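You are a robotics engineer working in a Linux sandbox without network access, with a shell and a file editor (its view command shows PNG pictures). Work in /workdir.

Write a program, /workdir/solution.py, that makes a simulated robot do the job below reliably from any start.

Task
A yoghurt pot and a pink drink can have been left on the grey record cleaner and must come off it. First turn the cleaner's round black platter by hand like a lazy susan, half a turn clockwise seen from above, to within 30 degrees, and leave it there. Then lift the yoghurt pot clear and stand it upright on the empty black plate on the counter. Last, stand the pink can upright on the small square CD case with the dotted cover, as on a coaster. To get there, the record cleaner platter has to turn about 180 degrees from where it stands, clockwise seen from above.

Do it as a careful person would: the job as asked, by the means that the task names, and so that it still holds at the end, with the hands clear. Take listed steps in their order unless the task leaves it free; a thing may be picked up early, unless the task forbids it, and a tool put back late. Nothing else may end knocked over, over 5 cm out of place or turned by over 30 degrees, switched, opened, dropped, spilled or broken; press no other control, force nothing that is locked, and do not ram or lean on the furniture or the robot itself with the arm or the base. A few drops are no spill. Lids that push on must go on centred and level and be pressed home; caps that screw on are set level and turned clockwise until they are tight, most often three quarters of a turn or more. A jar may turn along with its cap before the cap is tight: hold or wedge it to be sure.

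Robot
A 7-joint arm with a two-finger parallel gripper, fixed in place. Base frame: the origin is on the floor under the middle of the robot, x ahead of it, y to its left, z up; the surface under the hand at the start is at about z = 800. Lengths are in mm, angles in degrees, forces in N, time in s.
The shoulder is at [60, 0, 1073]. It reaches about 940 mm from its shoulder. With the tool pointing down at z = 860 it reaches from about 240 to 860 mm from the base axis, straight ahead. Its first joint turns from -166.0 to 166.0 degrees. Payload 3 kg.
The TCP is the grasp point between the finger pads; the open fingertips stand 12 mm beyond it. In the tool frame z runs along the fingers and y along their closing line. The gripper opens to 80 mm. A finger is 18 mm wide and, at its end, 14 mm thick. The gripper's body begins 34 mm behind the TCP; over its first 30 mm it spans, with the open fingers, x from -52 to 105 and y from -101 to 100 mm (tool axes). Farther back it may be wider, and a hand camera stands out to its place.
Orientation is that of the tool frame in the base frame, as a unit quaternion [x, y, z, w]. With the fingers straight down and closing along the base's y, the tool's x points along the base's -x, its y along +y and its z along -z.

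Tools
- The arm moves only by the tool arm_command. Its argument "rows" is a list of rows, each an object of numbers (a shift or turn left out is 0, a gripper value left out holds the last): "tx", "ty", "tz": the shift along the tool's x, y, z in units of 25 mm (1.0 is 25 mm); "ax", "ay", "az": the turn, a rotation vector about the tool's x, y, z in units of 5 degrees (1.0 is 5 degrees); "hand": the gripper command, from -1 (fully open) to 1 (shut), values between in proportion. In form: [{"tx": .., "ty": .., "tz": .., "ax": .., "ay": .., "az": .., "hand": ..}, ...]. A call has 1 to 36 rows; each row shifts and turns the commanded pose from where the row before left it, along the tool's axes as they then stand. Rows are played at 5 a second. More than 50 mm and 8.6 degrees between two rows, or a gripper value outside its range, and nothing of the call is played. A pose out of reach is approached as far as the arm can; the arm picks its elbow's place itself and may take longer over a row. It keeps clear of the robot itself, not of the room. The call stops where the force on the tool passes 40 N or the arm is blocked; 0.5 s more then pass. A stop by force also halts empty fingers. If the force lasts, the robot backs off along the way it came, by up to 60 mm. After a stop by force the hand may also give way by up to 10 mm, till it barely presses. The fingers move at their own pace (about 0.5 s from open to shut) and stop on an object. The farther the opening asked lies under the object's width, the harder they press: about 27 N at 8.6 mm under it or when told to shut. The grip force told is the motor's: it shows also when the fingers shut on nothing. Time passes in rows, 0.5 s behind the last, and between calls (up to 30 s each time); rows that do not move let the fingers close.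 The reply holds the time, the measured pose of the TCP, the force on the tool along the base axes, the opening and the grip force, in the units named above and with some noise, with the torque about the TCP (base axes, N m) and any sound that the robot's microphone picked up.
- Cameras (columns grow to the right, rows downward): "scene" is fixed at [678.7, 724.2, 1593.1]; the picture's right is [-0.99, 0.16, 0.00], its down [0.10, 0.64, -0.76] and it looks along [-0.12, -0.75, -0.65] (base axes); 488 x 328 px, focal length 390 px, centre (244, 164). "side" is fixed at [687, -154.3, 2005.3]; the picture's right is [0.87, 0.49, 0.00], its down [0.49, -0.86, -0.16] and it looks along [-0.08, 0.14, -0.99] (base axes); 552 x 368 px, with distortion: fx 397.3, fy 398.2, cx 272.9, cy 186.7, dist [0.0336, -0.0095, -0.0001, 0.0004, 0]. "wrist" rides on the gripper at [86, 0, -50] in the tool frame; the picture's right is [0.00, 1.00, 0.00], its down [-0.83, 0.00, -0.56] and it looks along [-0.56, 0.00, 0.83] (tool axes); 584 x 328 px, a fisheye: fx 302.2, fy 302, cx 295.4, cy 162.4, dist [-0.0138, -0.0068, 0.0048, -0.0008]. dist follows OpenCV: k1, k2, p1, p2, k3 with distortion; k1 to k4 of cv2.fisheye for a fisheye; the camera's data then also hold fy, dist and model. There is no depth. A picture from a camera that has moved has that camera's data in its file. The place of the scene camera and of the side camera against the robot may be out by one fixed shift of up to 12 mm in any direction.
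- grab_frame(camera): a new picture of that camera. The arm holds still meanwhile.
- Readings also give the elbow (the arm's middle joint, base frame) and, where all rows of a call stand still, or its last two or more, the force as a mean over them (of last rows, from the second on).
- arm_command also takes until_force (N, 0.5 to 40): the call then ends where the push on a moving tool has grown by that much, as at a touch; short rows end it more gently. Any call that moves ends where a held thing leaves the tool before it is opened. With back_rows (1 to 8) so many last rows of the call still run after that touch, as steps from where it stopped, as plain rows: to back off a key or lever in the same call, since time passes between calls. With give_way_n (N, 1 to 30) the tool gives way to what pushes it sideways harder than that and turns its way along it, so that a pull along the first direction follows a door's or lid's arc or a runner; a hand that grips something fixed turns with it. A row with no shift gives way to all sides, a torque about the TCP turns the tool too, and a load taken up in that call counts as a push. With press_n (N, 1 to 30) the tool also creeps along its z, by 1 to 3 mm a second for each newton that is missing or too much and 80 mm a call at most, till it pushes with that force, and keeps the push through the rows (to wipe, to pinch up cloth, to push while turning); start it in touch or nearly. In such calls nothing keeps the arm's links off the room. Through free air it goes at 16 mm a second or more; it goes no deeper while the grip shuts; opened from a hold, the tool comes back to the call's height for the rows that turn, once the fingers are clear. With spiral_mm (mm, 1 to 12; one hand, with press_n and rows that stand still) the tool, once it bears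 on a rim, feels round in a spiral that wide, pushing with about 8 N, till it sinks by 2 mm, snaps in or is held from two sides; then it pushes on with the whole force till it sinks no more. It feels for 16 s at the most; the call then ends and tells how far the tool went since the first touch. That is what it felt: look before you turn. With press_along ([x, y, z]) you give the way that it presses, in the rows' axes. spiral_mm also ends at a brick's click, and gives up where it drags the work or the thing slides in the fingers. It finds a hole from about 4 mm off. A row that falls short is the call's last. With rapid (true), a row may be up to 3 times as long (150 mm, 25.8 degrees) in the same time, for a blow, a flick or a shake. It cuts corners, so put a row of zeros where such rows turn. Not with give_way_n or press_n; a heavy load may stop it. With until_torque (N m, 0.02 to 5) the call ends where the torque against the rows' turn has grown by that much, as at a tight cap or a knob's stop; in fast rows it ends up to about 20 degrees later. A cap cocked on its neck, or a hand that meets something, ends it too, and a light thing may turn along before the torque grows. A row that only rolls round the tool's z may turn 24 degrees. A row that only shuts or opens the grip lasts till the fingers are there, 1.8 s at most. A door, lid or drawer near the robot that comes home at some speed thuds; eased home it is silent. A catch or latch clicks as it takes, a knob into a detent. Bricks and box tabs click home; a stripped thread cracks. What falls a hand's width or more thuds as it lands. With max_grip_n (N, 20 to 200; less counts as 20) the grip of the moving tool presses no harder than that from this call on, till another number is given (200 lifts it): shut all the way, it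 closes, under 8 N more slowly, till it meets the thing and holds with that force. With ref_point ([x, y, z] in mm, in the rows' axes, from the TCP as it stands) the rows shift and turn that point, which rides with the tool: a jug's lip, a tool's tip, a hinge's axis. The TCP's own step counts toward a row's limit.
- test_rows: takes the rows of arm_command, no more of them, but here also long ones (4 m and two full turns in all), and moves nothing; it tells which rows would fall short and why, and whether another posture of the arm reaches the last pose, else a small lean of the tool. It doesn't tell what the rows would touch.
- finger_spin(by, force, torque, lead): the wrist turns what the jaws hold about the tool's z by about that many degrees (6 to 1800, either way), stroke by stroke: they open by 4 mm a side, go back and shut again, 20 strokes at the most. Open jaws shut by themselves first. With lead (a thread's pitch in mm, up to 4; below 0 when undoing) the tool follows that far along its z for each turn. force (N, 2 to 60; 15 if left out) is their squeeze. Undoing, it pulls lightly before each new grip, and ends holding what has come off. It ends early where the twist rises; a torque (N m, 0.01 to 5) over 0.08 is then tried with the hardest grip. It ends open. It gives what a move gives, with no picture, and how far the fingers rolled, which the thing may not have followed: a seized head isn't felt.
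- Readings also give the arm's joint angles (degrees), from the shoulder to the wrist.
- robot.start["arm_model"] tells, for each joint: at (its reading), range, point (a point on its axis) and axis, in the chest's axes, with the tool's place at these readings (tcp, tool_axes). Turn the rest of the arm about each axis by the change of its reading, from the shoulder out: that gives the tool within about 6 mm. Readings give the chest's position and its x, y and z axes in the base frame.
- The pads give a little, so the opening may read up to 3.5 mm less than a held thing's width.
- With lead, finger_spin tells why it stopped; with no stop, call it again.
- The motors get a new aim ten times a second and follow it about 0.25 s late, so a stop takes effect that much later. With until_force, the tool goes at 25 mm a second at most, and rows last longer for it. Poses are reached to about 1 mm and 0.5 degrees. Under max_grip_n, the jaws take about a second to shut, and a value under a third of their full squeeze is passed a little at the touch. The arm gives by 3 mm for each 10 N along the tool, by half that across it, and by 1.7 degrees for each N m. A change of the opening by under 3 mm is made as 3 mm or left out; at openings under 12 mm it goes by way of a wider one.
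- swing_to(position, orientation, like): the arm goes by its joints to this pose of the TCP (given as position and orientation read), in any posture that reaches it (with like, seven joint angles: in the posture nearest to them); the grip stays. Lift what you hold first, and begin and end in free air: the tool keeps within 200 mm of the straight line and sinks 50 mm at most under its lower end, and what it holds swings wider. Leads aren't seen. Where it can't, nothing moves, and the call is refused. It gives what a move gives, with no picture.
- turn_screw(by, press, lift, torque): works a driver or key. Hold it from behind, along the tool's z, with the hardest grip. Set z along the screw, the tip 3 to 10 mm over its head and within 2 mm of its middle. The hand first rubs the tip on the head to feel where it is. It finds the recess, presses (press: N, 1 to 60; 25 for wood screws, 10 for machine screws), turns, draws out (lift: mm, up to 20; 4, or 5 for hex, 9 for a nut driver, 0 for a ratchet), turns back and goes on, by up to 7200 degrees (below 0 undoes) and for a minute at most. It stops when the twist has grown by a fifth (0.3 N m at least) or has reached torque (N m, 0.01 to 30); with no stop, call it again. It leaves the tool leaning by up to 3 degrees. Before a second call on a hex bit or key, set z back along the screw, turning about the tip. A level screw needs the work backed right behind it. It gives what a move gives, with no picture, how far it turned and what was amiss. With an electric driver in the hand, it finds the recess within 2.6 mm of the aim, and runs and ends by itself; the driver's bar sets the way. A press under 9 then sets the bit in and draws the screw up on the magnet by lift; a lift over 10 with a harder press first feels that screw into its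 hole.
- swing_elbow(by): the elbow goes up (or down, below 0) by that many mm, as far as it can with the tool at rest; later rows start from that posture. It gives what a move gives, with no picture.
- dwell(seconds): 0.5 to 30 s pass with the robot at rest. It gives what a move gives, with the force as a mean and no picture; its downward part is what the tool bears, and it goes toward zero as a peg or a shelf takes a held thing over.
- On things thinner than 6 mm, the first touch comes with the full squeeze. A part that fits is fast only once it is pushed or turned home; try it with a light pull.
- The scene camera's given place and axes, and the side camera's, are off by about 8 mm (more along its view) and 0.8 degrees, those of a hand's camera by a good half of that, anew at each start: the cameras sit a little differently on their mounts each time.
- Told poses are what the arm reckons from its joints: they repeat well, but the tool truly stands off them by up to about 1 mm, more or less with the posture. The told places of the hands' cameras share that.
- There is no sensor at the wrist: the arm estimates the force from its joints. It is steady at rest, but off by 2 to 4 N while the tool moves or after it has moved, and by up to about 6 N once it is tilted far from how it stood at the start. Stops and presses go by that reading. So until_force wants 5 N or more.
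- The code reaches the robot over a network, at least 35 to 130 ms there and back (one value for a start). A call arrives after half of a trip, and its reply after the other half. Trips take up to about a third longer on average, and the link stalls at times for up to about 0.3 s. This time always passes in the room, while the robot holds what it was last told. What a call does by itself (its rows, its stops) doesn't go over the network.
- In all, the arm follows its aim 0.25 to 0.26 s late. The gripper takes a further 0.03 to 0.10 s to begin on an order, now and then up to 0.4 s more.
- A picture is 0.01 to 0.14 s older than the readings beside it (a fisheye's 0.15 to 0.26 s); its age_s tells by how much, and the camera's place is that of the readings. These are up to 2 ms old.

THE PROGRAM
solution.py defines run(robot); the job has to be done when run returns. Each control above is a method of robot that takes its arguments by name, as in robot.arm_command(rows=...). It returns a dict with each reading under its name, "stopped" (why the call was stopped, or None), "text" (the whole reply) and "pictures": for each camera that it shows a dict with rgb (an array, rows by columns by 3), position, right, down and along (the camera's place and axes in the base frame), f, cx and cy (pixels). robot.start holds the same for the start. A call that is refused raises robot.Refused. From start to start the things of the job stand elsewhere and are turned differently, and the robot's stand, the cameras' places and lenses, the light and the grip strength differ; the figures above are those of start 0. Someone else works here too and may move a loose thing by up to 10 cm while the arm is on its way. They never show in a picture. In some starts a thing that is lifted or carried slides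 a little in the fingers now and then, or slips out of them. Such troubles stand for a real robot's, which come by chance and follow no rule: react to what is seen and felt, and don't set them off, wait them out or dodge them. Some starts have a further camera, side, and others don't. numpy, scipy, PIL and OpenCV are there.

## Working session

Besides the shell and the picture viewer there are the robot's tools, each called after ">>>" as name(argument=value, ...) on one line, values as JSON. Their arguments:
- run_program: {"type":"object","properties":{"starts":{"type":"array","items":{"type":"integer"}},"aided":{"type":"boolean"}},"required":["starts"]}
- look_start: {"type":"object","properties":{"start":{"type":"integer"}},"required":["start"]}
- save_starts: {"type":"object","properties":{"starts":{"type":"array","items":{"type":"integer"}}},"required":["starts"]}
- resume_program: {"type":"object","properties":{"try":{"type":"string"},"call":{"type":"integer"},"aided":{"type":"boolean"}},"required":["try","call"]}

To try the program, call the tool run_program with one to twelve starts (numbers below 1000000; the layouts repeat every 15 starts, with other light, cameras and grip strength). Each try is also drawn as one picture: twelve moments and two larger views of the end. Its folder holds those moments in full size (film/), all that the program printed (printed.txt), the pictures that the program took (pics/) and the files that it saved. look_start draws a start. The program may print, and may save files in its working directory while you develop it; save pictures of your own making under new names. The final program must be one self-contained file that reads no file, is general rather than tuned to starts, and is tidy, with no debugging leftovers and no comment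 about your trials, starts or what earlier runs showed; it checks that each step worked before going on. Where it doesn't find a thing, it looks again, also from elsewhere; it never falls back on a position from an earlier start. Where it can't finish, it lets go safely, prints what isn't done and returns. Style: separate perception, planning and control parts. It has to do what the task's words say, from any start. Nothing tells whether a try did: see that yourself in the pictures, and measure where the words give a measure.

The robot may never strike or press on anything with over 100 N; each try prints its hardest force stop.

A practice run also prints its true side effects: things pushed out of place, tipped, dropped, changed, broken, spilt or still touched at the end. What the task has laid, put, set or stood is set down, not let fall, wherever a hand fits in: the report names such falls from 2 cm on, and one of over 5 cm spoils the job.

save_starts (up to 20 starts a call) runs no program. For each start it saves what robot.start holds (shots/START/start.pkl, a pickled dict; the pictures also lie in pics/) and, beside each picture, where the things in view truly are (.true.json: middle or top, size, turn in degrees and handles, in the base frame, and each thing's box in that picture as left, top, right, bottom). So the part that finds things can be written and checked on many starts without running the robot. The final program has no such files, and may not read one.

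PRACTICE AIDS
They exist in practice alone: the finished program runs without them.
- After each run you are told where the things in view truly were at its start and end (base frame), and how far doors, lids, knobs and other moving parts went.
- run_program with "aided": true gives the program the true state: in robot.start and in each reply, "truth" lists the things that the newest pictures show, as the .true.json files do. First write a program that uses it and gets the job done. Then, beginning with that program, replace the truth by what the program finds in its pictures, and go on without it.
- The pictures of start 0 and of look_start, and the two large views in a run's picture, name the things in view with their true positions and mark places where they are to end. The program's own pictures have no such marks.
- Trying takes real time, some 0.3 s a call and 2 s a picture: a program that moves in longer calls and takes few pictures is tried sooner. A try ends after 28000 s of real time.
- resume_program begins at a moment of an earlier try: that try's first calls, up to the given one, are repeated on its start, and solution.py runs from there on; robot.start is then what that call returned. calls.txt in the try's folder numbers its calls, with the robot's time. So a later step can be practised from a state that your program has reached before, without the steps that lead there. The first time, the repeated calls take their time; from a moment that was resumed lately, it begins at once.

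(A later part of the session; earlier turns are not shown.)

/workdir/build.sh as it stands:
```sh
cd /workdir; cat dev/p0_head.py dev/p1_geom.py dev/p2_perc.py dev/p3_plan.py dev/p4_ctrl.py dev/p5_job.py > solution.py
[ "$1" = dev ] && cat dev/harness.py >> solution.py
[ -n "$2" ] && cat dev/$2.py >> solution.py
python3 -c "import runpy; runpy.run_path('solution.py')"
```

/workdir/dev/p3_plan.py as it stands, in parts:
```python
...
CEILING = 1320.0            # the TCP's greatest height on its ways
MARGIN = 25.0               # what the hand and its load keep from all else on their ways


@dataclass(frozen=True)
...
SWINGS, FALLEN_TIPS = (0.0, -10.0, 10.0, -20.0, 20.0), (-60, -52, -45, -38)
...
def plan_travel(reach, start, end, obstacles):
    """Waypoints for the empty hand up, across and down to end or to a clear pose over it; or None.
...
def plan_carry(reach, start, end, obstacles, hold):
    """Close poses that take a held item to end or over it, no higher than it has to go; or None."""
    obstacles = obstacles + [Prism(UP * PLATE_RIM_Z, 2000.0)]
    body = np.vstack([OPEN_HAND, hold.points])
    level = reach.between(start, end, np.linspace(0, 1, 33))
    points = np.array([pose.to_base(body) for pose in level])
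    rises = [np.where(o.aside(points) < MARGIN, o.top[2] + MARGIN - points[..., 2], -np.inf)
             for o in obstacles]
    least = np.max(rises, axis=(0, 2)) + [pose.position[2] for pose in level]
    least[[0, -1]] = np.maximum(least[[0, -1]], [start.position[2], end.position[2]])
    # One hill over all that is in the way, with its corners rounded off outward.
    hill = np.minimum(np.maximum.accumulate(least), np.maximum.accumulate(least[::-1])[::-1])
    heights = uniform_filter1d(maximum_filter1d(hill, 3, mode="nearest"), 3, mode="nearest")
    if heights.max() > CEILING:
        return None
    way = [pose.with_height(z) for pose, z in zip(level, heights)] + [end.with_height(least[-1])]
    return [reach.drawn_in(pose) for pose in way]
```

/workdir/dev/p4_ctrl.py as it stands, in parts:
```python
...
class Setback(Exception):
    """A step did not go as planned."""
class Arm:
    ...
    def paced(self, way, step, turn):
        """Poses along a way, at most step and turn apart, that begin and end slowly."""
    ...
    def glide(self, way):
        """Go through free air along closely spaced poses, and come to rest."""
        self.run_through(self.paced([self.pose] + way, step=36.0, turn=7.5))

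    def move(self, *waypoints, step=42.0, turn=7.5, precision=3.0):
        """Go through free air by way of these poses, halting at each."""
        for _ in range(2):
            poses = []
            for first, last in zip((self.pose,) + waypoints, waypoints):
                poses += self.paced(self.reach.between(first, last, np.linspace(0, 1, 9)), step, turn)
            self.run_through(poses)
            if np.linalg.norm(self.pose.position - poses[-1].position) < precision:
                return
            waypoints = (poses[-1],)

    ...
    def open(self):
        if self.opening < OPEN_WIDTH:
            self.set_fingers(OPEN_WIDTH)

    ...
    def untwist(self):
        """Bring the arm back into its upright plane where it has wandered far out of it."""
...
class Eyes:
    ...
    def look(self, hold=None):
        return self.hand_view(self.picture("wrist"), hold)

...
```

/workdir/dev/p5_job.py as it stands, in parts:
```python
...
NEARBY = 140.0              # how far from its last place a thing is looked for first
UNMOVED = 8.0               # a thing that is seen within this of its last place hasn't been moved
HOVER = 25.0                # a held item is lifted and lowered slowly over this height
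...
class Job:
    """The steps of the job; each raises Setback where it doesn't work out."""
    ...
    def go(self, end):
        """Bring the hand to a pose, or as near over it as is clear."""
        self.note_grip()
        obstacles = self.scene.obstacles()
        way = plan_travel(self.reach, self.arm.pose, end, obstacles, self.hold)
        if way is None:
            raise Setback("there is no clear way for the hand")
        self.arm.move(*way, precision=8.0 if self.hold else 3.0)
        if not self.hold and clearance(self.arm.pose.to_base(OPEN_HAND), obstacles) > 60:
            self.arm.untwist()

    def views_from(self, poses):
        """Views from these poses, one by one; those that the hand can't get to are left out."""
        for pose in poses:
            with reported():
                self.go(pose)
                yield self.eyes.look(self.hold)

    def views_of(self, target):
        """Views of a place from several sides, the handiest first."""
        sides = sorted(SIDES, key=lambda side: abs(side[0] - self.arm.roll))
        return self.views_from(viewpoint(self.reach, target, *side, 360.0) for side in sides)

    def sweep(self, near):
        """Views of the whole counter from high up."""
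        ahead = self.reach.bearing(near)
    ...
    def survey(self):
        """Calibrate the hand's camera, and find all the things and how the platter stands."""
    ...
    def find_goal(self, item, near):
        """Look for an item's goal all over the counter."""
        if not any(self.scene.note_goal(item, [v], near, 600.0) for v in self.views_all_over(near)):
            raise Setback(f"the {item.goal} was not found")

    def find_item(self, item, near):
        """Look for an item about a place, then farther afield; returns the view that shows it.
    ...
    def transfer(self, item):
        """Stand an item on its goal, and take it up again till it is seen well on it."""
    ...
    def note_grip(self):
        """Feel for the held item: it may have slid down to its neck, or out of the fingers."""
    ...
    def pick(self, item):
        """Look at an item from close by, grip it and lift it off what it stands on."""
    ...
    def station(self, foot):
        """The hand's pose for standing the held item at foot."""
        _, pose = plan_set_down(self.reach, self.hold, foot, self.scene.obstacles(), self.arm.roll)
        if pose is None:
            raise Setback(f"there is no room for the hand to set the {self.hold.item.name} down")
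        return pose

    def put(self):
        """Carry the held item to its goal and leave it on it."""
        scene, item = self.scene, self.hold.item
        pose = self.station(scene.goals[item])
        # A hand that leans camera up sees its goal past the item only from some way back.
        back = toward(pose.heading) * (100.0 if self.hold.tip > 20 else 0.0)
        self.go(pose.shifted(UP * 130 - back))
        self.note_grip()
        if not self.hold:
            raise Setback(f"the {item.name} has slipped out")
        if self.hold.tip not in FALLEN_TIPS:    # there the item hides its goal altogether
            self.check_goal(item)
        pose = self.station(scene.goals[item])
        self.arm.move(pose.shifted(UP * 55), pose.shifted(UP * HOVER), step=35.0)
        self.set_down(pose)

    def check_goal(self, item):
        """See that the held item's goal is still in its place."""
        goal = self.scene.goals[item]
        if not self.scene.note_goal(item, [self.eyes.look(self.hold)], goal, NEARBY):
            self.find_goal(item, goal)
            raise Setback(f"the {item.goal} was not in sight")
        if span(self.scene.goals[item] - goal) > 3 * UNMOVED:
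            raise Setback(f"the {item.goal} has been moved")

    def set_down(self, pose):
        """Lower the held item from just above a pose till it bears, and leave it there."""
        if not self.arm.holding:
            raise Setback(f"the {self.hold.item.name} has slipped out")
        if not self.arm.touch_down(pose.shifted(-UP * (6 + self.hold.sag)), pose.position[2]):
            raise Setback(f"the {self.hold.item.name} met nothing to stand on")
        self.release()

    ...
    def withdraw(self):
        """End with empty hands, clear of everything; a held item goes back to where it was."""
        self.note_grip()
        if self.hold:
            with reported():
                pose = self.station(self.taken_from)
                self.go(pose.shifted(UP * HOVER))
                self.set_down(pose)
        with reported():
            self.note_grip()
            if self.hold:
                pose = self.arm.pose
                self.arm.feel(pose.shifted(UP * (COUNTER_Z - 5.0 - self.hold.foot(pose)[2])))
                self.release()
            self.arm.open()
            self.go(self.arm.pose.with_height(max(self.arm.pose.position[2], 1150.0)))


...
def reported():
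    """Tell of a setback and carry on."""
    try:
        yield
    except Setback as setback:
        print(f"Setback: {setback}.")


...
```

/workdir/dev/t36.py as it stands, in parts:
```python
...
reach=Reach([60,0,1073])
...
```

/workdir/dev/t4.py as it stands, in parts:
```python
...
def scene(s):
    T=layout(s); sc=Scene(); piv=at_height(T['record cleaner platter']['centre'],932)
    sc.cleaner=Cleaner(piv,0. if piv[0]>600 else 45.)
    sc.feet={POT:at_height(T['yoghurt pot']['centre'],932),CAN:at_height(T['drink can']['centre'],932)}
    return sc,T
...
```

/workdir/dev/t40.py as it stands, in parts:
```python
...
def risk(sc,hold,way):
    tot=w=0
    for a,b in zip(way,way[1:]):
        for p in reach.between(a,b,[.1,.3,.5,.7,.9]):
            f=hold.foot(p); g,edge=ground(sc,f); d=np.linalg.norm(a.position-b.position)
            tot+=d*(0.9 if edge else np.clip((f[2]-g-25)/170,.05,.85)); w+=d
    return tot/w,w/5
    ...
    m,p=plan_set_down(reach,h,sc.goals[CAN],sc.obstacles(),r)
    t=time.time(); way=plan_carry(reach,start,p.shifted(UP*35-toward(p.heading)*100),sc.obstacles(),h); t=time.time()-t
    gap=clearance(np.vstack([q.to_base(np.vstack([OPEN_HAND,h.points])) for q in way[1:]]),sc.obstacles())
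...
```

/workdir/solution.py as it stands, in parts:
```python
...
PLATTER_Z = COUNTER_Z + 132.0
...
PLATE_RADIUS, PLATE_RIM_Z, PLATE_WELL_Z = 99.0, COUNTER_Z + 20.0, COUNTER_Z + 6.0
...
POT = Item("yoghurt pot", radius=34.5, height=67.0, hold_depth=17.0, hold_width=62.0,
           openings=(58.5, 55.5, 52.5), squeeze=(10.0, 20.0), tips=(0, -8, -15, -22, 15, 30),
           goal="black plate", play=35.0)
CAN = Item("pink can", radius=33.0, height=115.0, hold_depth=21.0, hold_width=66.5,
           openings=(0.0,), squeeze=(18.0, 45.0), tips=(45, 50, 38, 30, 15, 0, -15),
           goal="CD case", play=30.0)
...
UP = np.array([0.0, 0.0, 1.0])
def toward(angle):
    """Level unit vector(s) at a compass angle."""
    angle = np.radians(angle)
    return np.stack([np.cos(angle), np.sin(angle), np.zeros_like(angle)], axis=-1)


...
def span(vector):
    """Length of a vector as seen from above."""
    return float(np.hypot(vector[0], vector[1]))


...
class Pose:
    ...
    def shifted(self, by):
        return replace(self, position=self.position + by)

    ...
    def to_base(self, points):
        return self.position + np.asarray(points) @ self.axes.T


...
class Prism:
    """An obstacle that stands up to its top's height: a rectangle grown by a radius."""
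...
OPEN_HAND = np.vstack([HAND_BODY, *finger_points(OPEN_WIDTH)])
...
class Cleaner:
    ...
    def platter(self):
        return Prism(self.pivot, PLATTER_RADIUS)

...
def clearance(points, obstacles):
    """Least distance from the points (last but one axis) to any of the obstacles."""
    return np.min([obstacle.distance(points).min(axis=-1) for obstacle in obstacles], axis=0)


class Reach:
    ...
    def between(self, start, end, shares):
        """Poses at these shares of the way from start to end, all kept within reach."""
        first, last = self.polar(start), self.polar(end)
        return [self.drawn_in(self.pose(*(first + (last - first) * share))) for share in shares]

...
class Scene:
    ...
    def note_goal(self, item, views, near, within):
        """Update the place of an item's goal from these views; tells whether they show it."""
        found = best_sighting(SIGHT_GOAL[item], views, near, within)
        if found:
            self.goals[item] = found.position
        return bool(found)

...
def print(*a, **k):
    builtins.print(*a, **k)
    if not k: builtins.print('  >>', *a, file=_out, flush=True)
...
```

```bash
cd /workdir && python3 - <<'E'
def sub(p, old, new):
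    s=open(p).read(); assert s.count(old)==1, (p, old, s.count(old)); open(p,'w').write(s.replace(old,new))
sub('dev/p3_plan.py','''    obstacles = obstacles + [Prism(UP * PLATE_RIM_Z, 2000.0)]
    body = np.vstack([OPEN_HAND, hold.points])
''','''    body = np.vstack([OPEN_HAND, replace(hold, sag=max(hold.sag, SAG_ROOM)).points])
''')
sub('dev/p3_plan.py','''MARGIN = 25.0               # what the hand and its load keep from all else on their ways
''','''MARGIN = 25.0               # what the hand and its load keep from all else on their ways
SAG_ROOM = 18.0             # and what a load keeps under it besides
''')
sub('dev/p4_ctrl.py','''                poses += self.paced(self.reach.between(first, last, np.linspace(0, 1, 9)), step, turn)
''','''                leg = self.reach.between(first, last, np.linspace(0, 1, 9))
                poses += self.paced(leg, step, turn)
''')
sub('dev/p5_job.py','''        self.note_grip()
        obstacles = self.scene.obstacles()
        way = plan_travel(self.reach, self.arm.pose, end, obstacles, self.hold)
        if way is None:
            raise Setback("there is no clear way for the hand")
        self.arm.move(*way, precision=8.0 if self.hold else 3.0)
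        if not self.hold and clearance(self.arm.pose.to_base(OPEN_HAND), obstacles) > 60:
            self.arm.untwist()
''','''        self.note_grip()
        if self.hold:
            self.carry(end)
            return
        obstacles = self.scene.obstacles()
        way = plan_travel(self.reach, self.arm.pose, end, obstacles)
        if way is None:
            raise Setback("there is no clear way for the hand")
        self.arm.move(*way)
        if clearance(self.arm.pose.to_base(OPEN_HAND), obstacles) > 60:
            self.arm.untwist()

    def carry(self, end):
        """The same with an item in the hand, which is kept low and has to arrive."""
        item = self.hold.item
        way = plan_carry(self.reach, self.arm.pose, end, self.scene.obstacles(), self.hold)
        if way is None:
            raise Setback(f"there is no clear way for the {item.name}")
        self.arm.glide(way)
        self.note_grip()
        if not self.hold:
            raise Setback(f"the {item.name} has slipped out")
''')
s=open('dev/p5_job.py').read()
a=s.index('    def put(self):'); b=s.index('    def set_down(self')
s=s[:a]+'''    def put(self):
        """Carry the held item to its goal and leave it on it."""
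        item = self.hold.item
        if self.hold.tip not in FALLEN_TIPS:    # there the item hides its goal altogether
            self.check_goal(item)
        self.stand_at(self.scene.goals[item])

    def check_goal(self, item):
        """Carry the held item toward its goal, and see that this is still in its place."""
        goal = self.scene.goals[item]
        pose = self.station(goal)
        # A hand that leans camera up sees past the item from some way back, others from above.
        vantage = UP * HOVER - toward(pose.heading) * 100 if self.hold.tip > 20 else UP * 130
        self.carry(pose.shifted(vantage))
        if not self.scene.note_goal(item, [self.eyes.look(self.hold)], goal, NEARBY):
            self.find_goal(item, goal)
            raise Setback(f"the {item.goal} was not in sight")
        if span(self.scene.goals[item] - goal) > 3 * UNMOVED:
            raise Setback(f"the {item.goal} has been moved")

    def stand_at(self, foot):
        self.carry(self.station(foot).shifted(UP * HOVER))
        pose = self.station(foot)
        self.arm.move(pose.shifted(UP * HOVER), step=20.0)
        self.set_down(pose)

'''+s[b:]
old='''                pose = self.station(self.taken_from)
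                self.go(pose.shifted(UP * HOVER))
                self.set_down(pose)
'''
assert old in s
s=s.replace(old,'''                self.stand_at(self.taken_from)
''')
open('dev/p5_job.py','w').write(s)
E
sed -i 's/np.clip((f\[2\]-g-25)\/170,.05,.85))/0.6 if f[2]-g<35 else np.clip((f[2]-g-25)\/170,.05,.85))/; s/p.shifted(UP\*35-toward/p.shifted(UP*25-toward/' dev/t40.py; python3 dev/t40.py; bash build.sh && awk 'length>100{print FILENAME": "FNR": "length}' solution.py
cat > dev/shuttle.py <<'E'

# ---- development: the can is carried to and fro several times ----
def _job(robot):
    job = Job(robot)
    with reported():
        job.survey(); job.platter.turned = 180.0
        job.platter.seats = {}
        job.transfer(POT)
        home = job.scene.cleaner.pivot + toward(job.scene.cleaner.yaw + 60) * 55
        for n in range(4):
            job.transfer(CAN); print('on the case', n)
            if n == 3: break
            for _ in range(4):
                with reported():
                    if not job.hold: job.pick(CAN)
                    job.stand_at(home)
                job.note_grip()
                if not job.hold:
                    job.find_item(CAN, job.scene.feet[CAN])
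                    if job.scene.feet[CAN][2] == PLATTER_Z: break
    job.withdraw()
_run = _job
E
bash build.sh dev
```

```text
0 tip 45 t0.04 gap 43 risk old 0.67/1035 new 0.49/965 [175, 175, 175, 195, 205, 205, 205, 155, 102, 87, 87, 87, 87, 87, 87, 72, 42]
1 tip 45 t0.03 gap 37 risk old 0.65/824 new 0.50/763 [175, 175, 175, 185, 205, 205, 205, 205, 187, 131, 87, 87, 87, 87, 87, 87, 87]
2 tip 45 t0.03 gap 38 risk old 0.66/971 new 0.49/924 [175, 175, 175, 185, 205, 205, 205, 205, 148, 87, 87, 87, 87, 87, 87, 87, 57]
3 tip 45 t0.03 gap 39 risk old 0.72/1017 new 0.47/907 [175, 185, 205, 222, 222, 187, 138, 96, 87, 87, 87, 87, 87, 87, 72, 42, 42]
5 tip 45 t0.03 gap 37 risk old 0.69/882 new 0.54/832 [175, 175, 185, 205, 205, 205, 205, 170, 112, 89, 87, 87, 87, 87, 87, 87, 57]
6 tip 45 t0.03 gap 34 risk old 0.67/897 new 0.40/844 [175, 175, 175, 185, 205, 205, 205, 205, 170, 106, 59, 42, 42, 42, 42, 42, 42]
7 tip 45 t0.03 gap 32 risk old 0.68/862 new 0.40/809 [175, 175, 185, 205, 205, 205, 205, 187, 129, 76, 50, 42, 42, 42, 42, 42, 42]
8 tip 45 t0.03 gap 34 risk old 0.69/866 new 0.53/829 [175, 175, 195, 205, 205, 205, 187, 138, 102, 88, 88, 88, 88, 88, 88, 88, 88]
9 tip 45 t0.03 gap 38 risk old 0.68/1029 new 0.48/961 [175, 175, 175, 195, 205, 205, 205, 170, 109, 87, 87, 87, 87, 87, 72, 42, 42]
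10 tip 45 t0.03 gap 39 risk old 0.66/868 new 0.53/804 [175, 175, 175, 195, 205, 205, 205, 205, 170, 109, 87, 87, 87, 87, 87, 87, 87]
11 tip 45 t0.03 gap 39 risk old 0.66/969 new 0.46/913 [175, 175, 175, 185, 205, 205, 205, 205, 148, 87, 87, 87, 87, 87, 87, 72, 42]
12 tip 45 t0.02 gap 35 risk old 0.68/925 new 0.50/872 [175, 175, 185, 205, 205, 205, 205, 155, 102, 88, 88, 88, 88, 88, 88, 88, 58]
13 tip 45 t0.02 gap 29 risk old 0.64/934 new 0.44/910 [175, 175, 175, 175, 185, 205, 205, 205, 205, 148, 87, 87, 87, 87, 87, 87, 87]
14 tip 45 t0.02 gap 42 risk old 0.66/1029 new 0.49/966 [175, 175, 175, 185, 205, 205, 205, 187, 112, 89, 87, 87, 87, 87, 87, 57, 42]
```

```bash
cd /workdir && bash build.sh dev && wc -l solution.py dev/p*.py && cat dev/p5_job.py
```

```text
  1763 solution.py
    15 dev/p0_head.py
   285 dev/p1_geom.py
   612 dev/p2_perc.py
   228 dev/p3_plan.py
   191 dev/p4_ctrl.py
   385 dev/p5_job.py
    21 dev/perturb.py
    11 dev/probe.py
  3511 total
# ----------------------------------------------------------------------------------------------
# The job
# ----------------------------------------------------------------------------------------------

HALF_TURN, TURN_AIM, TURN_PLAY = 180.0, 10.0, 22.0
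NEARBY = 140.0              # how far from its last place a thing is looked for first
UNMOVED = 8.0               # a thing that is seen within this of its last place hasn't been moved
HOVER = 25.0                # a held item is lifted and lowered slowly over this height
SIDES = ((-90, 14), (-180, 34), (60, 14), (0, 0))       # roll and tip of the hand for a look
RIM_SIDES = (100, 120, 150, 180, 210, 240, 270)         # whence the platter's side is looked at


class Job:
    """The steps of the job; each raises Setback where it doesn't work out."""

    def __init__(self, robot):
        self.arm = Arm(robot)
        self.reach = self.arm.reach
        self.eyes = Eyes(robot, self.arm)
        self.scene = Scene()
        self.hold = None
        self.taken_from = None
        self.failed_grasps = []
        self.followed_up = []
        self.platter = Platter(None, {})
        self.placed = {POT: False, CAN: False}

    @property
    def turn_left(self):
        return HALF_TURN - self.platter.turned

    @property
    def items_left(self):
        return [item for item, placed in self.placed.items() if not placed]

    def left_to_do(self):
        steps = [f"stand the {item.name} on the {item.goal}" for item in self.items_left]
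        if abs(self.turn_left) > TURN_PLAY:
            steps.insert(0, "turn the platter half a turn clockwise")
        return steps

    # Getting about

    def go(self, end):
        """Bring the hand to a pose, or as near over it as is clear."""
        self.note_grip()
        if self.hold:
            self.carry(end)
            return
        obstacles = self.scene.obstacles()
        way = plan_travel(self.reach, self.arm.pose, end, obstacles)
        if way is None:
            raise Setback("there is no clear way for the hand")
        self.arm.move(*way)
        if clearance(self.arm.pose.to_base(OPEN_HAND), obstacles) > 60:
            self.arm.untwist()

    def carry(self, end):
        """The same with an item in the hand, which is kept low and has to arrive."""
        item = self.hold.item
        way = plan_carry(self.reach, self.arm.pose, end, self.scene.obstacles(), self.hold)
        if way is None:
            raise Setback(f"there is no clear way for the {item.name}")
        self.arm.glide(way)
        self.note_grip()
        if not self.hold:
            raise Setback(f"the {item.name} has slipped out")

    def views_from(self, poses):
        """Views from these poses, one by one; those that the hand can't get to are left out."""
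        for pose in poses:
            with reported():
                self.go(pose)
                yield self.eyes.look(self.hold)

    def views_of(self, target):
        """Views of a place from several sides, the handiest first."""
        sides = sorted(SIDES, key=lambda side: abs(side[0] - self.arm.roll))
        return self.views_from(viewpoint(self.reach, target, *side, 360.0) for side in sides)

    def sweep(self, near):
        """Views of the whole counter from high up."""
        ahead = self.reach.bearing(near)
        return self.views_from(self.reach.pose(ahead + offset, 480.0, 1240.0, lean_out=-10)
                               for offset in (0, 40, -40, -75))

    def views_all_over(self, near):
        return itertools.chain(self.eyes.from_afar(), self.sweep(near))

    # Finding things

    def survey(self):
        """Calibrate the hand's camera, and find all the things and how the platter stands."""
        scene, views, here = self.scene, self.eyes.at_start(), self.arm.pose.position
        if not (scene.note_cleaner(views, self.reach.shoulder, 1000.0)
                or any(scene.note_cleaner([v], here, 700.0) for v in self.views_all_over(here))):
            raise Setback("the record cleaner was not found")
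        views = self.calibrate(views[:1])
        pivot = scene.cleaner.pivot
        if not (scene.note_cleaner(views[1:], pivot, NEARBY)
                or any(scene.note_cleaner([v], pivot, NEARBY) for v in self.views_of(pivot))):
            raise Setback("the record cleaner was not found from close by")
        for item, offset in ((POT, (-300, -100)), (CAN, (0, -500))):
            near = scene.cleaner.point(*offset, COUNTER_Z)
            if not scene.note_goal(item, views[1:], near, 330.0):
                self.find_goal(item, near)
        glimpses = [sight_mark(view, scene.cleaner.pivot) for view in views[1:]]
        mark = self.find_mark([max(glimpses, key=lambda glimpse: glimpse.belief).yaw])
        self.platter = Platter(mark, self.find_riders())

    def calibrate(self, views):
        """Look over the cleaner and the counter till the views tell the camera's mount."""
        point = self.scene.cleaner.point
        rounds = [[(point(-280, -80, COUNTER_Z), 0, 12, 520),
                   (point(-60, 0, DECK_Z), -60, 8, 400),
                   (point(-120, 60, DECK_Z), -120, 18, 400),
                   (point(-100, -430, COUNTER_Z), -180, 34, 470),
                   (point(0, 0, PLATTER_Z), -180, 34, 360)],
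                  [(point(-120, -160, DECK_Z), -180, 40, 330),
                   (point(-120, -160, DECK_Z), -90, 10, 330),
                   (point(-120, 0, DECK_Z), 0, 0, 380),
                   (point(0, 0, PLATTER_Z), -170, 30, 340)]]
        for stations in rounds:
            views = views + list(self.views_from(viewpoint(self.reach, *s) for s in stations))
            if self.eyes.calibrate(views):
                return views
        raise Setback("the hand's camera could not be calibrated")

    def find_goal(self, item, near):
        """Look for an item's goal all over the counter."""
        if not any(self.scene.note_goal(item, [v], near, 600.0) for v in self.views_all_over(near)):
            raise Setback(f"the {item.goal} was not found")

    def find_item(self, item, near):
        """Look for an item about a place, then farther afield; returns the view that shows it.

        Other things can look like it, so it has to be at that place or be seen twice.
        """
        likely = [near]
        for views, within in ((self.views_of(near), 1.5 * NEARBY), (self.sweep(near), 450.0)):
            for view in views:
                earlier = list(likely)
                for sight in SIGHT_ITEM[item]:
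                    for found in self.scene.sightings(item, sight, view, near, within):
                        if any(np.linalg.norm(found.position - place) < 15 for place in earlier):
                            self.scene.note_sighting(item, found)
                            return view
                        likely.append(found.position)
        raise Setback(f"the {item.name} was not found")

    def find_riders(self):
        """Look at the cleaner till the items yet to be moved are seen; returns those that ride."""
        scene, missing = self.scene, self.items_left
        for view in self.views_of(scene.cleaner.pivot) if missing else ():
            scene.note_cleaner([view], scene.cleaner.pivot, NEARBY, unless_within=15.0)
            missing = [item for item in missing
                       if not scene.note_item(item, view, scene.cleaner.pivot, NEARBY)]
            if not missing:
                break
        for item in missing:
            self.find_item(item, scene.feet.get(item, scene.cleaner.pivot))
        return scene.riders()

    def find_mark(self, likely):
        """Look round the platter for its mark; returns that one's bearing, or None.

        A glint can look like the mark, so it has to be at a likely bearing or be seen twice.
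        """
        cleaner = self.scene.cleaner
        sides = sorted(RIM_SIDES, key=lambda side: abs(wrap(cleaner.yaw + side - likely[0])))
        for view in self.views_from(rim_viewpoint(self.reach, cleaner, side) for side in sides):
            found = best_sighting(sight_mark, [view], cleaner.pivot)
            if found and any(abs(wrap(found.yaw - angle)) < 6 for angle in likely):
                return found.yaw
            if found:
                likely = likely + [found.yaw]
        return None

    # Turning the platter

    def turn_platter(self):
        """Stroke the platter round till it is seen half a turn from how it stood."""
        for _ in range(12):
            riders = self.find_riders()
            if abs(self.turn_left) <= TURN_AIM or self.platter.is_upset(riders):
                self.measure_turn(riders)
                if abs(self.turn_left) <= TURN_AIM:
                    break
            stroke = (plan_stroke(self.reach, self.scene, self.turn_left, margin=14.0)
                      or plan_stroke(self.reach, self.scene, self.turn_left, margin=6.0))
            if stroke is None:
                break
            with reported():
                self.platter.turned += self.drag(stroke)
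        self.arm.open()
        if abs(self.turn_left) > TURN_PLAY:
            raise Setback(f"the platter has turned by {self.platter.turned:.0f} degrees")

    def measure_turn(self, riders):
        """Look how far the platter has turned."""
        platter, mark = self.platter, None
        if platter.first_mark is not None:
            turns = platter.turn_by_riders(riders), platter.turned
            mark = self.find_mark([platter.first_mark - turn for turn in turns])
        platter.correct(mark, riders)

    def check_unmoved(self):
        """See that no item shows at a new place; each such sighting is followed up only once."""
        view = self.eyes.look()
        for item in self.items_left:
            foot = self.scene.feet[item]
            seen = next(self.scene.sightings(item, SIGHT_ITEM[item][0], view, foot, NEARBY), None)
            known = [foot] + self.followed_up
            if seen and all(span(seen.position - place) > 1.5 * UNMOVED for place in known):
                self.followed_up.append(seen.position)
                raise Setback(f"the {item.name} seems to have been moved")

    def drag(self, stroke):
        """Press the fingertips on the platter and draw it along; returns the hand's turn."""
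        first, pivot = stroke.poses[0], self.scene.cleaner.pivot
        self.arm.shut()
        self.go(first.shifted(UP * 200))
        self.check_unmoved()
        self.arm.move(first.shifted(UP * HEADROOM), first.shifted(UP * 12))
        touched = self.arm.touch_down(first.shifted(-UP * 8), first.position[2])
        level = UP * (self.arm.pose.position[2] - first.position[2])
        if not touched or level[2] > 7:
            raise Setback("the fingers did not meet the platter")
        self.arm.play([pose.shifted(level) for pose in [first] + stroke.poses], press_n=8.0)
        driven = bearing(first.position - pivot) - bearing(self.arm.pose.position - pivot)
        with reported():
            self.arm.move(self.arm.pose.shifted(UP * 25), step=10.0, precision=12.0)
        return wrap(driven, stroke.turn / 2)

    # Moving an item

    def transfer(self, item):
        """Stand an item on its goal, and take it up again till it is seen well on it."""
        for _ in range(10):
            with reported():
                if not self.hold:
                    if self.platter.is_upset({item: self.scene.offset(item)}):
                        self.turn_platter()
                    self.pick(item)
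                self.put()
            self.note_grip()
            if not self.hold and self.is_placed(item):
                return
        raise Setback(f"the {item.name} could not be stood on the {item.goal}")

    def note_grip(self):
        """Feel for the held item: it may have slid down to its neck, or out of the fingers."""
        if self.hold and not self.arm.holding:
            foot = self.hold.foot(self.arm.pose)
            self.scene.feet[self.hold.item] = at_height(foot, self.scene.level_at(foot))
            self.hold = None
            self.arm.open()
        elif self.hold and self.arm.width < self.hold.item.hold_widths[0]:
            self.hold = replace(self.hold, sag=28.0)

    def is_placed(self, item):
        """Look whether an item stands well on its goal."""
        scene, self.placed[item] = self.scene, False
        view = self.find_item(item, scene.feet[item])
        view.blank_out(item_points(item, scene.feet[item]))
        scene.note_goal(item, [view], scene.goals[item], NEARBY)
        self.placed[item] = item not in scene.fallen and scene.miss(item) <= item.play
        return self.placed[item]

    def pick(self, item):
        """Look at an item from close by, grip it and lift it off what it stands on."""
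        scene, grasp = self.scene, plan_grasp(self.reach, self.scene, item, self.failed_grasps)
        if grasp is None:
            raise Setback(f"the {item.name} can't be reached")
        self.failed_grasps.append(grasp)
        planned = pose = grasp_pose(self.reach, scene, *grasp)
        back = -pose.axes[:, 2] * APPROACH
        self.go(pose.shifted(back + UP * 70))
        for _ in range(1 if item in scene.fallen else 2):
            seen = scene.note_item(item, self.eyes.look(), scene.feet[item], NEARBY)
            pose = grasp_pose(self.reach, scene, *grasp)
            if not seen or np.linalg.norm(pose.position - planned.position) > UNMOVED:
                raise Setback(f"the {item.name} is not where it was")
            self.arm.move(pose.shifted(back))
        if self.arm.feel(pose, step=5.0, force=8.0):
            raise Setback(f"the fingers met something on the way to the {item.name}")
        if not self.arm.grasp(item):
            self.arm.open()
            raise Setback(f"the fingers did not get the {item.name}")
        self.hold, self.taken_from, self.failed_grasps = grasp[0], scene.take(item), []
        self.platter.seats.pop(item, None)
        self.arm.move(self.arm.pose.shifted(UP * HOVER), step=10.0, precision=8.0)
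        self.note_grip()
        if self.hold and self.hold.sag:
            self.set_down(pose.shifted(UP * self.hold.sag))
        if not self.hold:
            raise Setback(f"the {item.name} has slid in the fingers")

    def station(self, foot):
        """The hand's pose for standing the held item at foot."""
        _, pose = plan_set_down(self.reach, self.hold, foot, self.scene.obstacles(), self.arm.roll)
        if pose is None:
            raise Setback(f"there is no room for the hand to set the {self.hold.item.name} down")
        return pose

    def put(self):
        """Carry the held item to its goal and leave it on it."""
        item = self.hold.item
        if self.hold.tip not in FALLEN_TIPS:    # there the item hides its goal altogether
            self.check_goal(item)
        self.stand_at(self.scene.goals[item])

    def check_goal(self, item):
        """Carry the held item toward its goal, and see that this is still in its place."""
        goal = self.scene.goals[item]
        pose = self.station(goal)
        # A hand that leans camera up sees past the item from some way back, others from above.
        vantage = UP * HOVER - toward(pose.heading) * 100 if self.hold.tip > 20 else UP * 130
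        self.carry(pose.shifted(vantage))
        if not self.scene.note_goal(item, [self.eyes.look(self.hold)], goal, NEARBY):
            self.find_goal(item, goal)
            raise Setback(f"the {item.goal} was not in sight")
        if span(self.scene.goals[item] - goal) > 3 * UNMOVED:
            raise Setback(f"the {item.goal} has been moved")

    def stand_at(self, foot):
        self.carry(self.station(foot).shifted(UP * HOVER))
        pose = self.station(foot)
        self.arm.move(pose.shifted(UP * HOVER), step=20.0)
        self.set_down(pose)

    def set_down(self, pose):
        """Lower the held item from just above a pose till it bears, and leave it there."""
        if not self.arm.holding:
            raise Setback(f"the {self.hold.item.name} has slipped out")
        if not self.arm.touch_down(pose.shifted(-UP * (6 + self.hold.sag)), pose.position[2]):
            raise Setback(f"the {self.hold.item.name} met nothing to stand on")
        self.release()

    def release(self):
        self.arm.open()
        self.note_grip()
        pose = self.arm.pose
        self.arm.move(pose.shifted(-pose.axes[:, 2] * APPROACH), step=15.0)

    def withdraw(self):
        """End with empty hands, clear of everything; a held item goes back to where it was."""
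        self.note_grip()
        if self.hold:
            with reported():
                self.stand_at(self.taken_from)
        with reported():
            self.note_grip()
            if self.hold:
                pose = self.arm.pose
                self.arm.feel(pose.shifted(UP * (COUNTER_Z - 5.0 - self.hold.foot(pose)[2])))
                self.release()
            self.arm.open()
            self.go(self.arm.pose.with_height(max(self.arm.pose.position[2], 1150.0)))


@contextmanager
def reported():
    """Tell of a setback and carry on."""
    try:
        yield
    except Setback as setback:
        print(f"Setback: {setback}.")


def run(robot):
    job = Job(robot)
    with reported():
        job.survey()
        job.turn_platter()
        job.transfer(POT)
        job.transfer(CAN)
        job.turn_platter()
        if not job.is_placed(POT):
            job.transfer(POT)
    job.withdraw()
    if job.left_to_do():
        print(f"Not done: {'; '.join(job.left_to_do())}.")
    else:
        print(f"Done; the platter has turned by {job.platter.turned:.0f} degrees.")
```

```bash
cd /workdir && cat dev/p0_head.py dev/p3_plan.py
```

```text
"""Turn the record cleaner's platter half a turn, then clear the pot and the can off it.

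Parts: what is known of the things, geometry, perception, planning, control, the job.
Lengths are in mm, angles in degrees, forces in N; places are in the robot's base frame.
"""
import itertools
from contextlib import contextmanager, suppress
from dataclasses import dataclass, replace

import cv2
import numpy as np
from scipy.ndimage import maximum_filter1d, uniform_filter1d
from scipy.optimize import least_squares
from scipy.spatial.transform import Rotation

# ----------------------------------------------------------------------------------------------
# Planning
# ----------------------------------------------------------------------------------------------

CONTACT_RADIUS = 124.0      # where the shut fingertips bear on the platter
STROKE_STEP = 5.0
HEADROOM = CAN.height + 20.0    # the hand goes straight down this far to the platter, and up again
CEILING = 1320.0            # the TCP's greatest height on its ways
MARGIN = 25.0               # what the hand and its load keep from all else on their ways
SAG_ROOM = 18.0             # and what a load keeps under it besides


@dataclass(frozen=True)
class Stroke:
    """The poses of one drag of the platter, with the fingertips just on it."""
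    poses: list
    turn: float             # clockwise


def contact_pose(reach, cleaner, angle, style):
    """The fingertips on the platter, angle clockwise from the point nearest to the robot."""
    follow, twist, lean_out, lean_back = style
    ahead = reach.bearing(cleaner.pivot)
    outward = ahead + 180.0 - angle
    heading = ahead + 180.0 - follow * angle + twist
    pose = Pose(np.zeros(3), heading, toward(ahead) * lean_out + toward(heading) * lean_back)
    tips = pose.to_base([[x, y, FINGERTIP] for x in (-9, 9) for y in (-12, 12)])
    touching = at_height(tips.mean(axis=0), tips[:, 2].min())
    return pose.shifted(cleaner.pivot + toward(outward) * CONTACT_RADIUS - touching)


def plan_stroke(reach, scene, turn, margin):
    """The best stroke toward a clockwise turn that clears all by margin, or None."""
    cleaner, riding = scene.cleaner, scene.riders()
    riders = [scene.body(item) for item in riding]
    sense = 1.0 if turn > 0 else -1.0
    angles = sense * np.arange(-100.0, 101.0, 10.0)
    steps_wanted = int(np.ceil(abs(turn) / 10.0))
    fingers = np.vstack(finger_points(0.0))
    hand = np.vstack([HAND_BODY[HAND_BODY[:, 2] > -130], fingers])
    found = []
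    for style in itertools.product((1.0, 0.7), (-20, 0, 20), (0, 10, 18), (0, 12)):
        poses = [contact_pose(reach, cleaner, angle, style) for angle in angles]
        points = np.array([pose.to_base(hand) for pose in poses])
        body = points[:, :-len(fingers)]
        fixed = clearance(body, scene.obstacles(but=riding))
        fixed[[reach.spare(pose) < 15 for pose in poses]] = -np.inf
        ends = [reach.spare(pose.shifted(UP * HEADROOM)) > 3 for pose in poses]
        for first in np.flatnonzero(ends):
            gap, last, gap_so_far = 0.0, first, np.inf
            for index in range(first, min(len(angles), first + steps_wanted + 1)):
                undo = yaw_matrix(angles[index] - angles[first])
                among_riders = (points[index] - cleaner.pivot) @ undo.T + cleaner.pivot
                here = min(fixed[index], clearance(among_riders, riders) if riders else np.inf)
                if here < margin:
                    break
                gap_so_far = min(gap_so_far, here)
                if ends[index]:
                    gap, last = gap_so_far, index
            if last > first:
                extent = min(10.0 * (last - first), abs(turn))
                merit = extent + 2 * min(gap, 30.0) - 0.1 * np.abs(style[1:]).sum()
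                found.append((merit, style, angles[first], extent))
    if not found:
        return None
    _, style, begin, extent = max(found)
    path = begin + sense * extent * np.r_[0.0, eased(int(extent / STROKE_STEP) + 5)]
    return Stroke([contact_pose(reach, cleaner, angle, style) for angle in path], sense * extent)


def eased(count):
    """Shares of a way for count steps that begin and end slowly."""
    ramp = np.arange(count) + 0.5
    pace = np.minimum(np.minimum(ramp, ramp[::-1]), 3.0)
    return np.cumsum(pace) / pace.sum()


def viewpoint(reach, target, roll, tip, distance):
    """A pose whose camera looks at target from that distance, drawn in as far as reach demands."""
    pose = reach.tipped(target, roll, tip)
    return reach.drawn_in(pose.shifted(-pose.axes @ (CAMERA_AT + CAMERA_ALONG * distance)), 25.0)


def rim_viewpoint(reach, cleaner, angle):
    """A pose whose camera sees the platter's side from an angle to the cleaner's x."""
    outward = toward(cleaner.yaw + angle)
    camera = cleaner.pivot + outward * 300.0 + UP * 220.0
    if angle < 125:     # far out to the left, where only a hand that leans outward gets
        pose = reach.tipped(camera, -158.0, 32.0)
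    else:
        pose = Pose(camera, bearing(outward), outward * -4.0)
    return reach.drawn_in(pose.shifted(-pose.axes @ CAMERA_AT), 15.0)


@dataclass(frozen=True)
class Hold:
    """How an upright item sits in the hand."""
    item: Item
    tip: float
    sag: float = 0.0        # how far it may have slid down

    @property
    def hang(self):
        return self.item.height - self.item.hold_depth + self.sag

    @property
    def axes(self):
        """The tool's axes in the item's own."""
        return Pose(np.zeros(3), 0.0, toward(0.0) * self.tip).axes

    @property
    def points(self):
        """Points on the item, in the tool frame."""
        return item_points(self.item, -UP * self.hang) @ self.axes + [0, 0, PAD]

    def pose(self, reach, foot, roll):
        """The hand's pose with the item's foot at foot."""
        pose = reach.tipped(foot + UP * self.hang, roll, self.tip)
        return pose.shifted(-pose.axes[:, 2] * PAD)

    def lying_pose(self, under, yaw, swing):
        """The hand's pose on the item as it lies, swung about the item's axis from straight up."""
        item, turn = self.item, laid(yaw, swing)
        axes = turn @ self.axes
        pads = under + UP * item.radius + turn[:, 2] * (item.height / 2 - item.hold_depth)
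        return Pose.from_axes(pads - axes[:, 2] * 2 * PAD, axes)

    def foot(self, pose):
        return pose.to_base([0, 0, PAD]) - UP * self.hang


ROLLS = np.arange(-195.0, 106.0, 15.0)
SWINGS, FALLEN_TIPS = (0.0, -10.0, 10.0, -20.0, 20.0), (-60, -52, -45, -38)
APPROACH = 55.0             # the last part of the way to an item, along the fingers


def rate_station(reach, pose, obstacles):
    """How good a pose is for taking or leaving an item; -inf where it is unsafe or too far."""
    spare = reach.spare(pose)
    if spare < 8:
        return -np.inf
    hand = pose.to_base(OPEN_HAND)
    way = np.vstack([hand - pose.axes[:, 2] * back for back in (0, APPROACH / 2, APPROACH)])
    gap = clearance(way, obstacles)
    return 2 * min(gap, 22.0) + 0.5 * min(spare, 40.0) if gap > 3 else -np.inf


def plan_set_down(reach, hold, goal, obstacles, roll_now):
    """The best (merit, pose) for standing the held item on goal, or as near as reach allows."""
    inward = -toward(reach.bearing(goal))
    for short in (0.0, 5.0, 10.0, 16.0, 22.0, 28.0):
        poses = [hold.pose(reach, goal + inward * short, roll) for roll in ROLLS]
        merits = [rate_station(reach, pose, obstacles) - 0.05 * abs(roll - roll_now) - 2 * short
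                  for pose, roll in zip(poses, ROLLS)]
        if np.isfinite(max(merits)):
            return max(merits), poses[int(np.argmax(merits))]
    return -np.inf, None


def grasp_pose(reach, scene, hold, angle):
    """The hand's pose on an item; the angle is its roll or, on a fallen item, its swing."""
    item = hold.item
    if item in scene.fallen:
        return hold.lying_pose(scene.feet[item], scene.fallen[item], angle)
    return hold.pose(reach, scene.feet[item], angle)


def plan_grasp(reach, scene, item, failed=()):
    """The best (Hold, angle) that takes an item and can stand it on its goal, or None.

    Grasps that are like those that have failed count for less.
    """
    tips, angles = (FALLEN_TIPS, SWINGS) if item in scene.fallen else (item.tips, ROLLS)
    obstacles, found = scene.obstacles(but=[item]), []
    for rank, tip in enumerate(tips):
        hold = Hold(item, tip)
        natural = -180.0 if tip > 0 else 0.0
        onward, _ = plan_set_down(reach, hold, scene.goals[item], obstacles, natural)
        for angle in angles:
            merit = rate_station(reach, grasp_pose(reach, scene, hold, angle), obstacles) + onward
            merit -= 3 * rank + 0.1 * abs(angle - natural)
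            merit -= 4 * sum(abs(h.tip - tip) < 10 and abs(a - angle) < 35 for h, a in failed)
            if np.isfinite(merit):
                found.append((merit, hold, angle))
    return max(found, key=lambda entry: entry[0])[1:] if found else None


def plan_travel(reach, start, end, obstacles):
    """Waypoints for the empty hand up, across and down to end or to a clear pose over it; or None.

    Things on the counter that aren't known are taken to be as tall as the cleaner's housing.
    """
    obstacles = obstacles + [Prism(UP * DECK_Z, 2000.0)]

    def clear(poses):
        points = np.vstack([pose.to_base(OPEN_HAND) for pose in poses])
        return clearance(points, obstacles) >= MARGIN

    def raised(pose, z):
        return pose.with_height(max(z, pose.position[2]))

    heights = np.arange(min(start.position[2], end.position[2]), CEILING, 12.0)
    end = next((raised(end, z) for z in heights if clear([reach.drawn_in(raised(end, z))])), None)
    for z in heights if end else ():
        first, last = raised(start, z), raised(end, z)
        if clear(reach.between(first, last, np.linspace(0, 1, 25))):
            return first, last, end
    return None


def plan_carry(reach, start, end, obstacles, hold):
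    """Close poses that take a held item to end or over it, no higher than it has to go; or None."""
    body = np.vstack([OPEN_HAND, replace(hold, sag=max(hold.sag, SAG_ROOM)).points])
    level = reach.between(start, end, np.linspace(0, 1, 33))
    points = np.array([pose.to_base(body) for pose in level])
    rises = [np.where(o.aside(points) < MARGIN, o.top[2] + MARGIN - points[..., 2], -np.inf)
             for o in obstacles]
    least = np.max(rises, axis=(0, 2)) + [pose.position[2] for pose in level]
    least[[0, -1]] = np.maximum(least[[0, -1]], [start.position[2], end.position[2]])
    # One hill over all that is in the way, with its corners rounded off outward.
    hill = np.minimum(np.maximum.accumulate(least), np.maximum.accumulate(least[::-1])[::-1])
    heights = uniform_filter1d(maximum_filter1d(hill, 3, mode="nearest"), 3, mode="nearest")
    if heights.max() > CEILING:
        return None
    way = [pose.with_height(z) for pose, z in zip(level, heights)] + [end.with_height(least[-1])]
    return [reach.drawn_in(pose) for pose in way]
```

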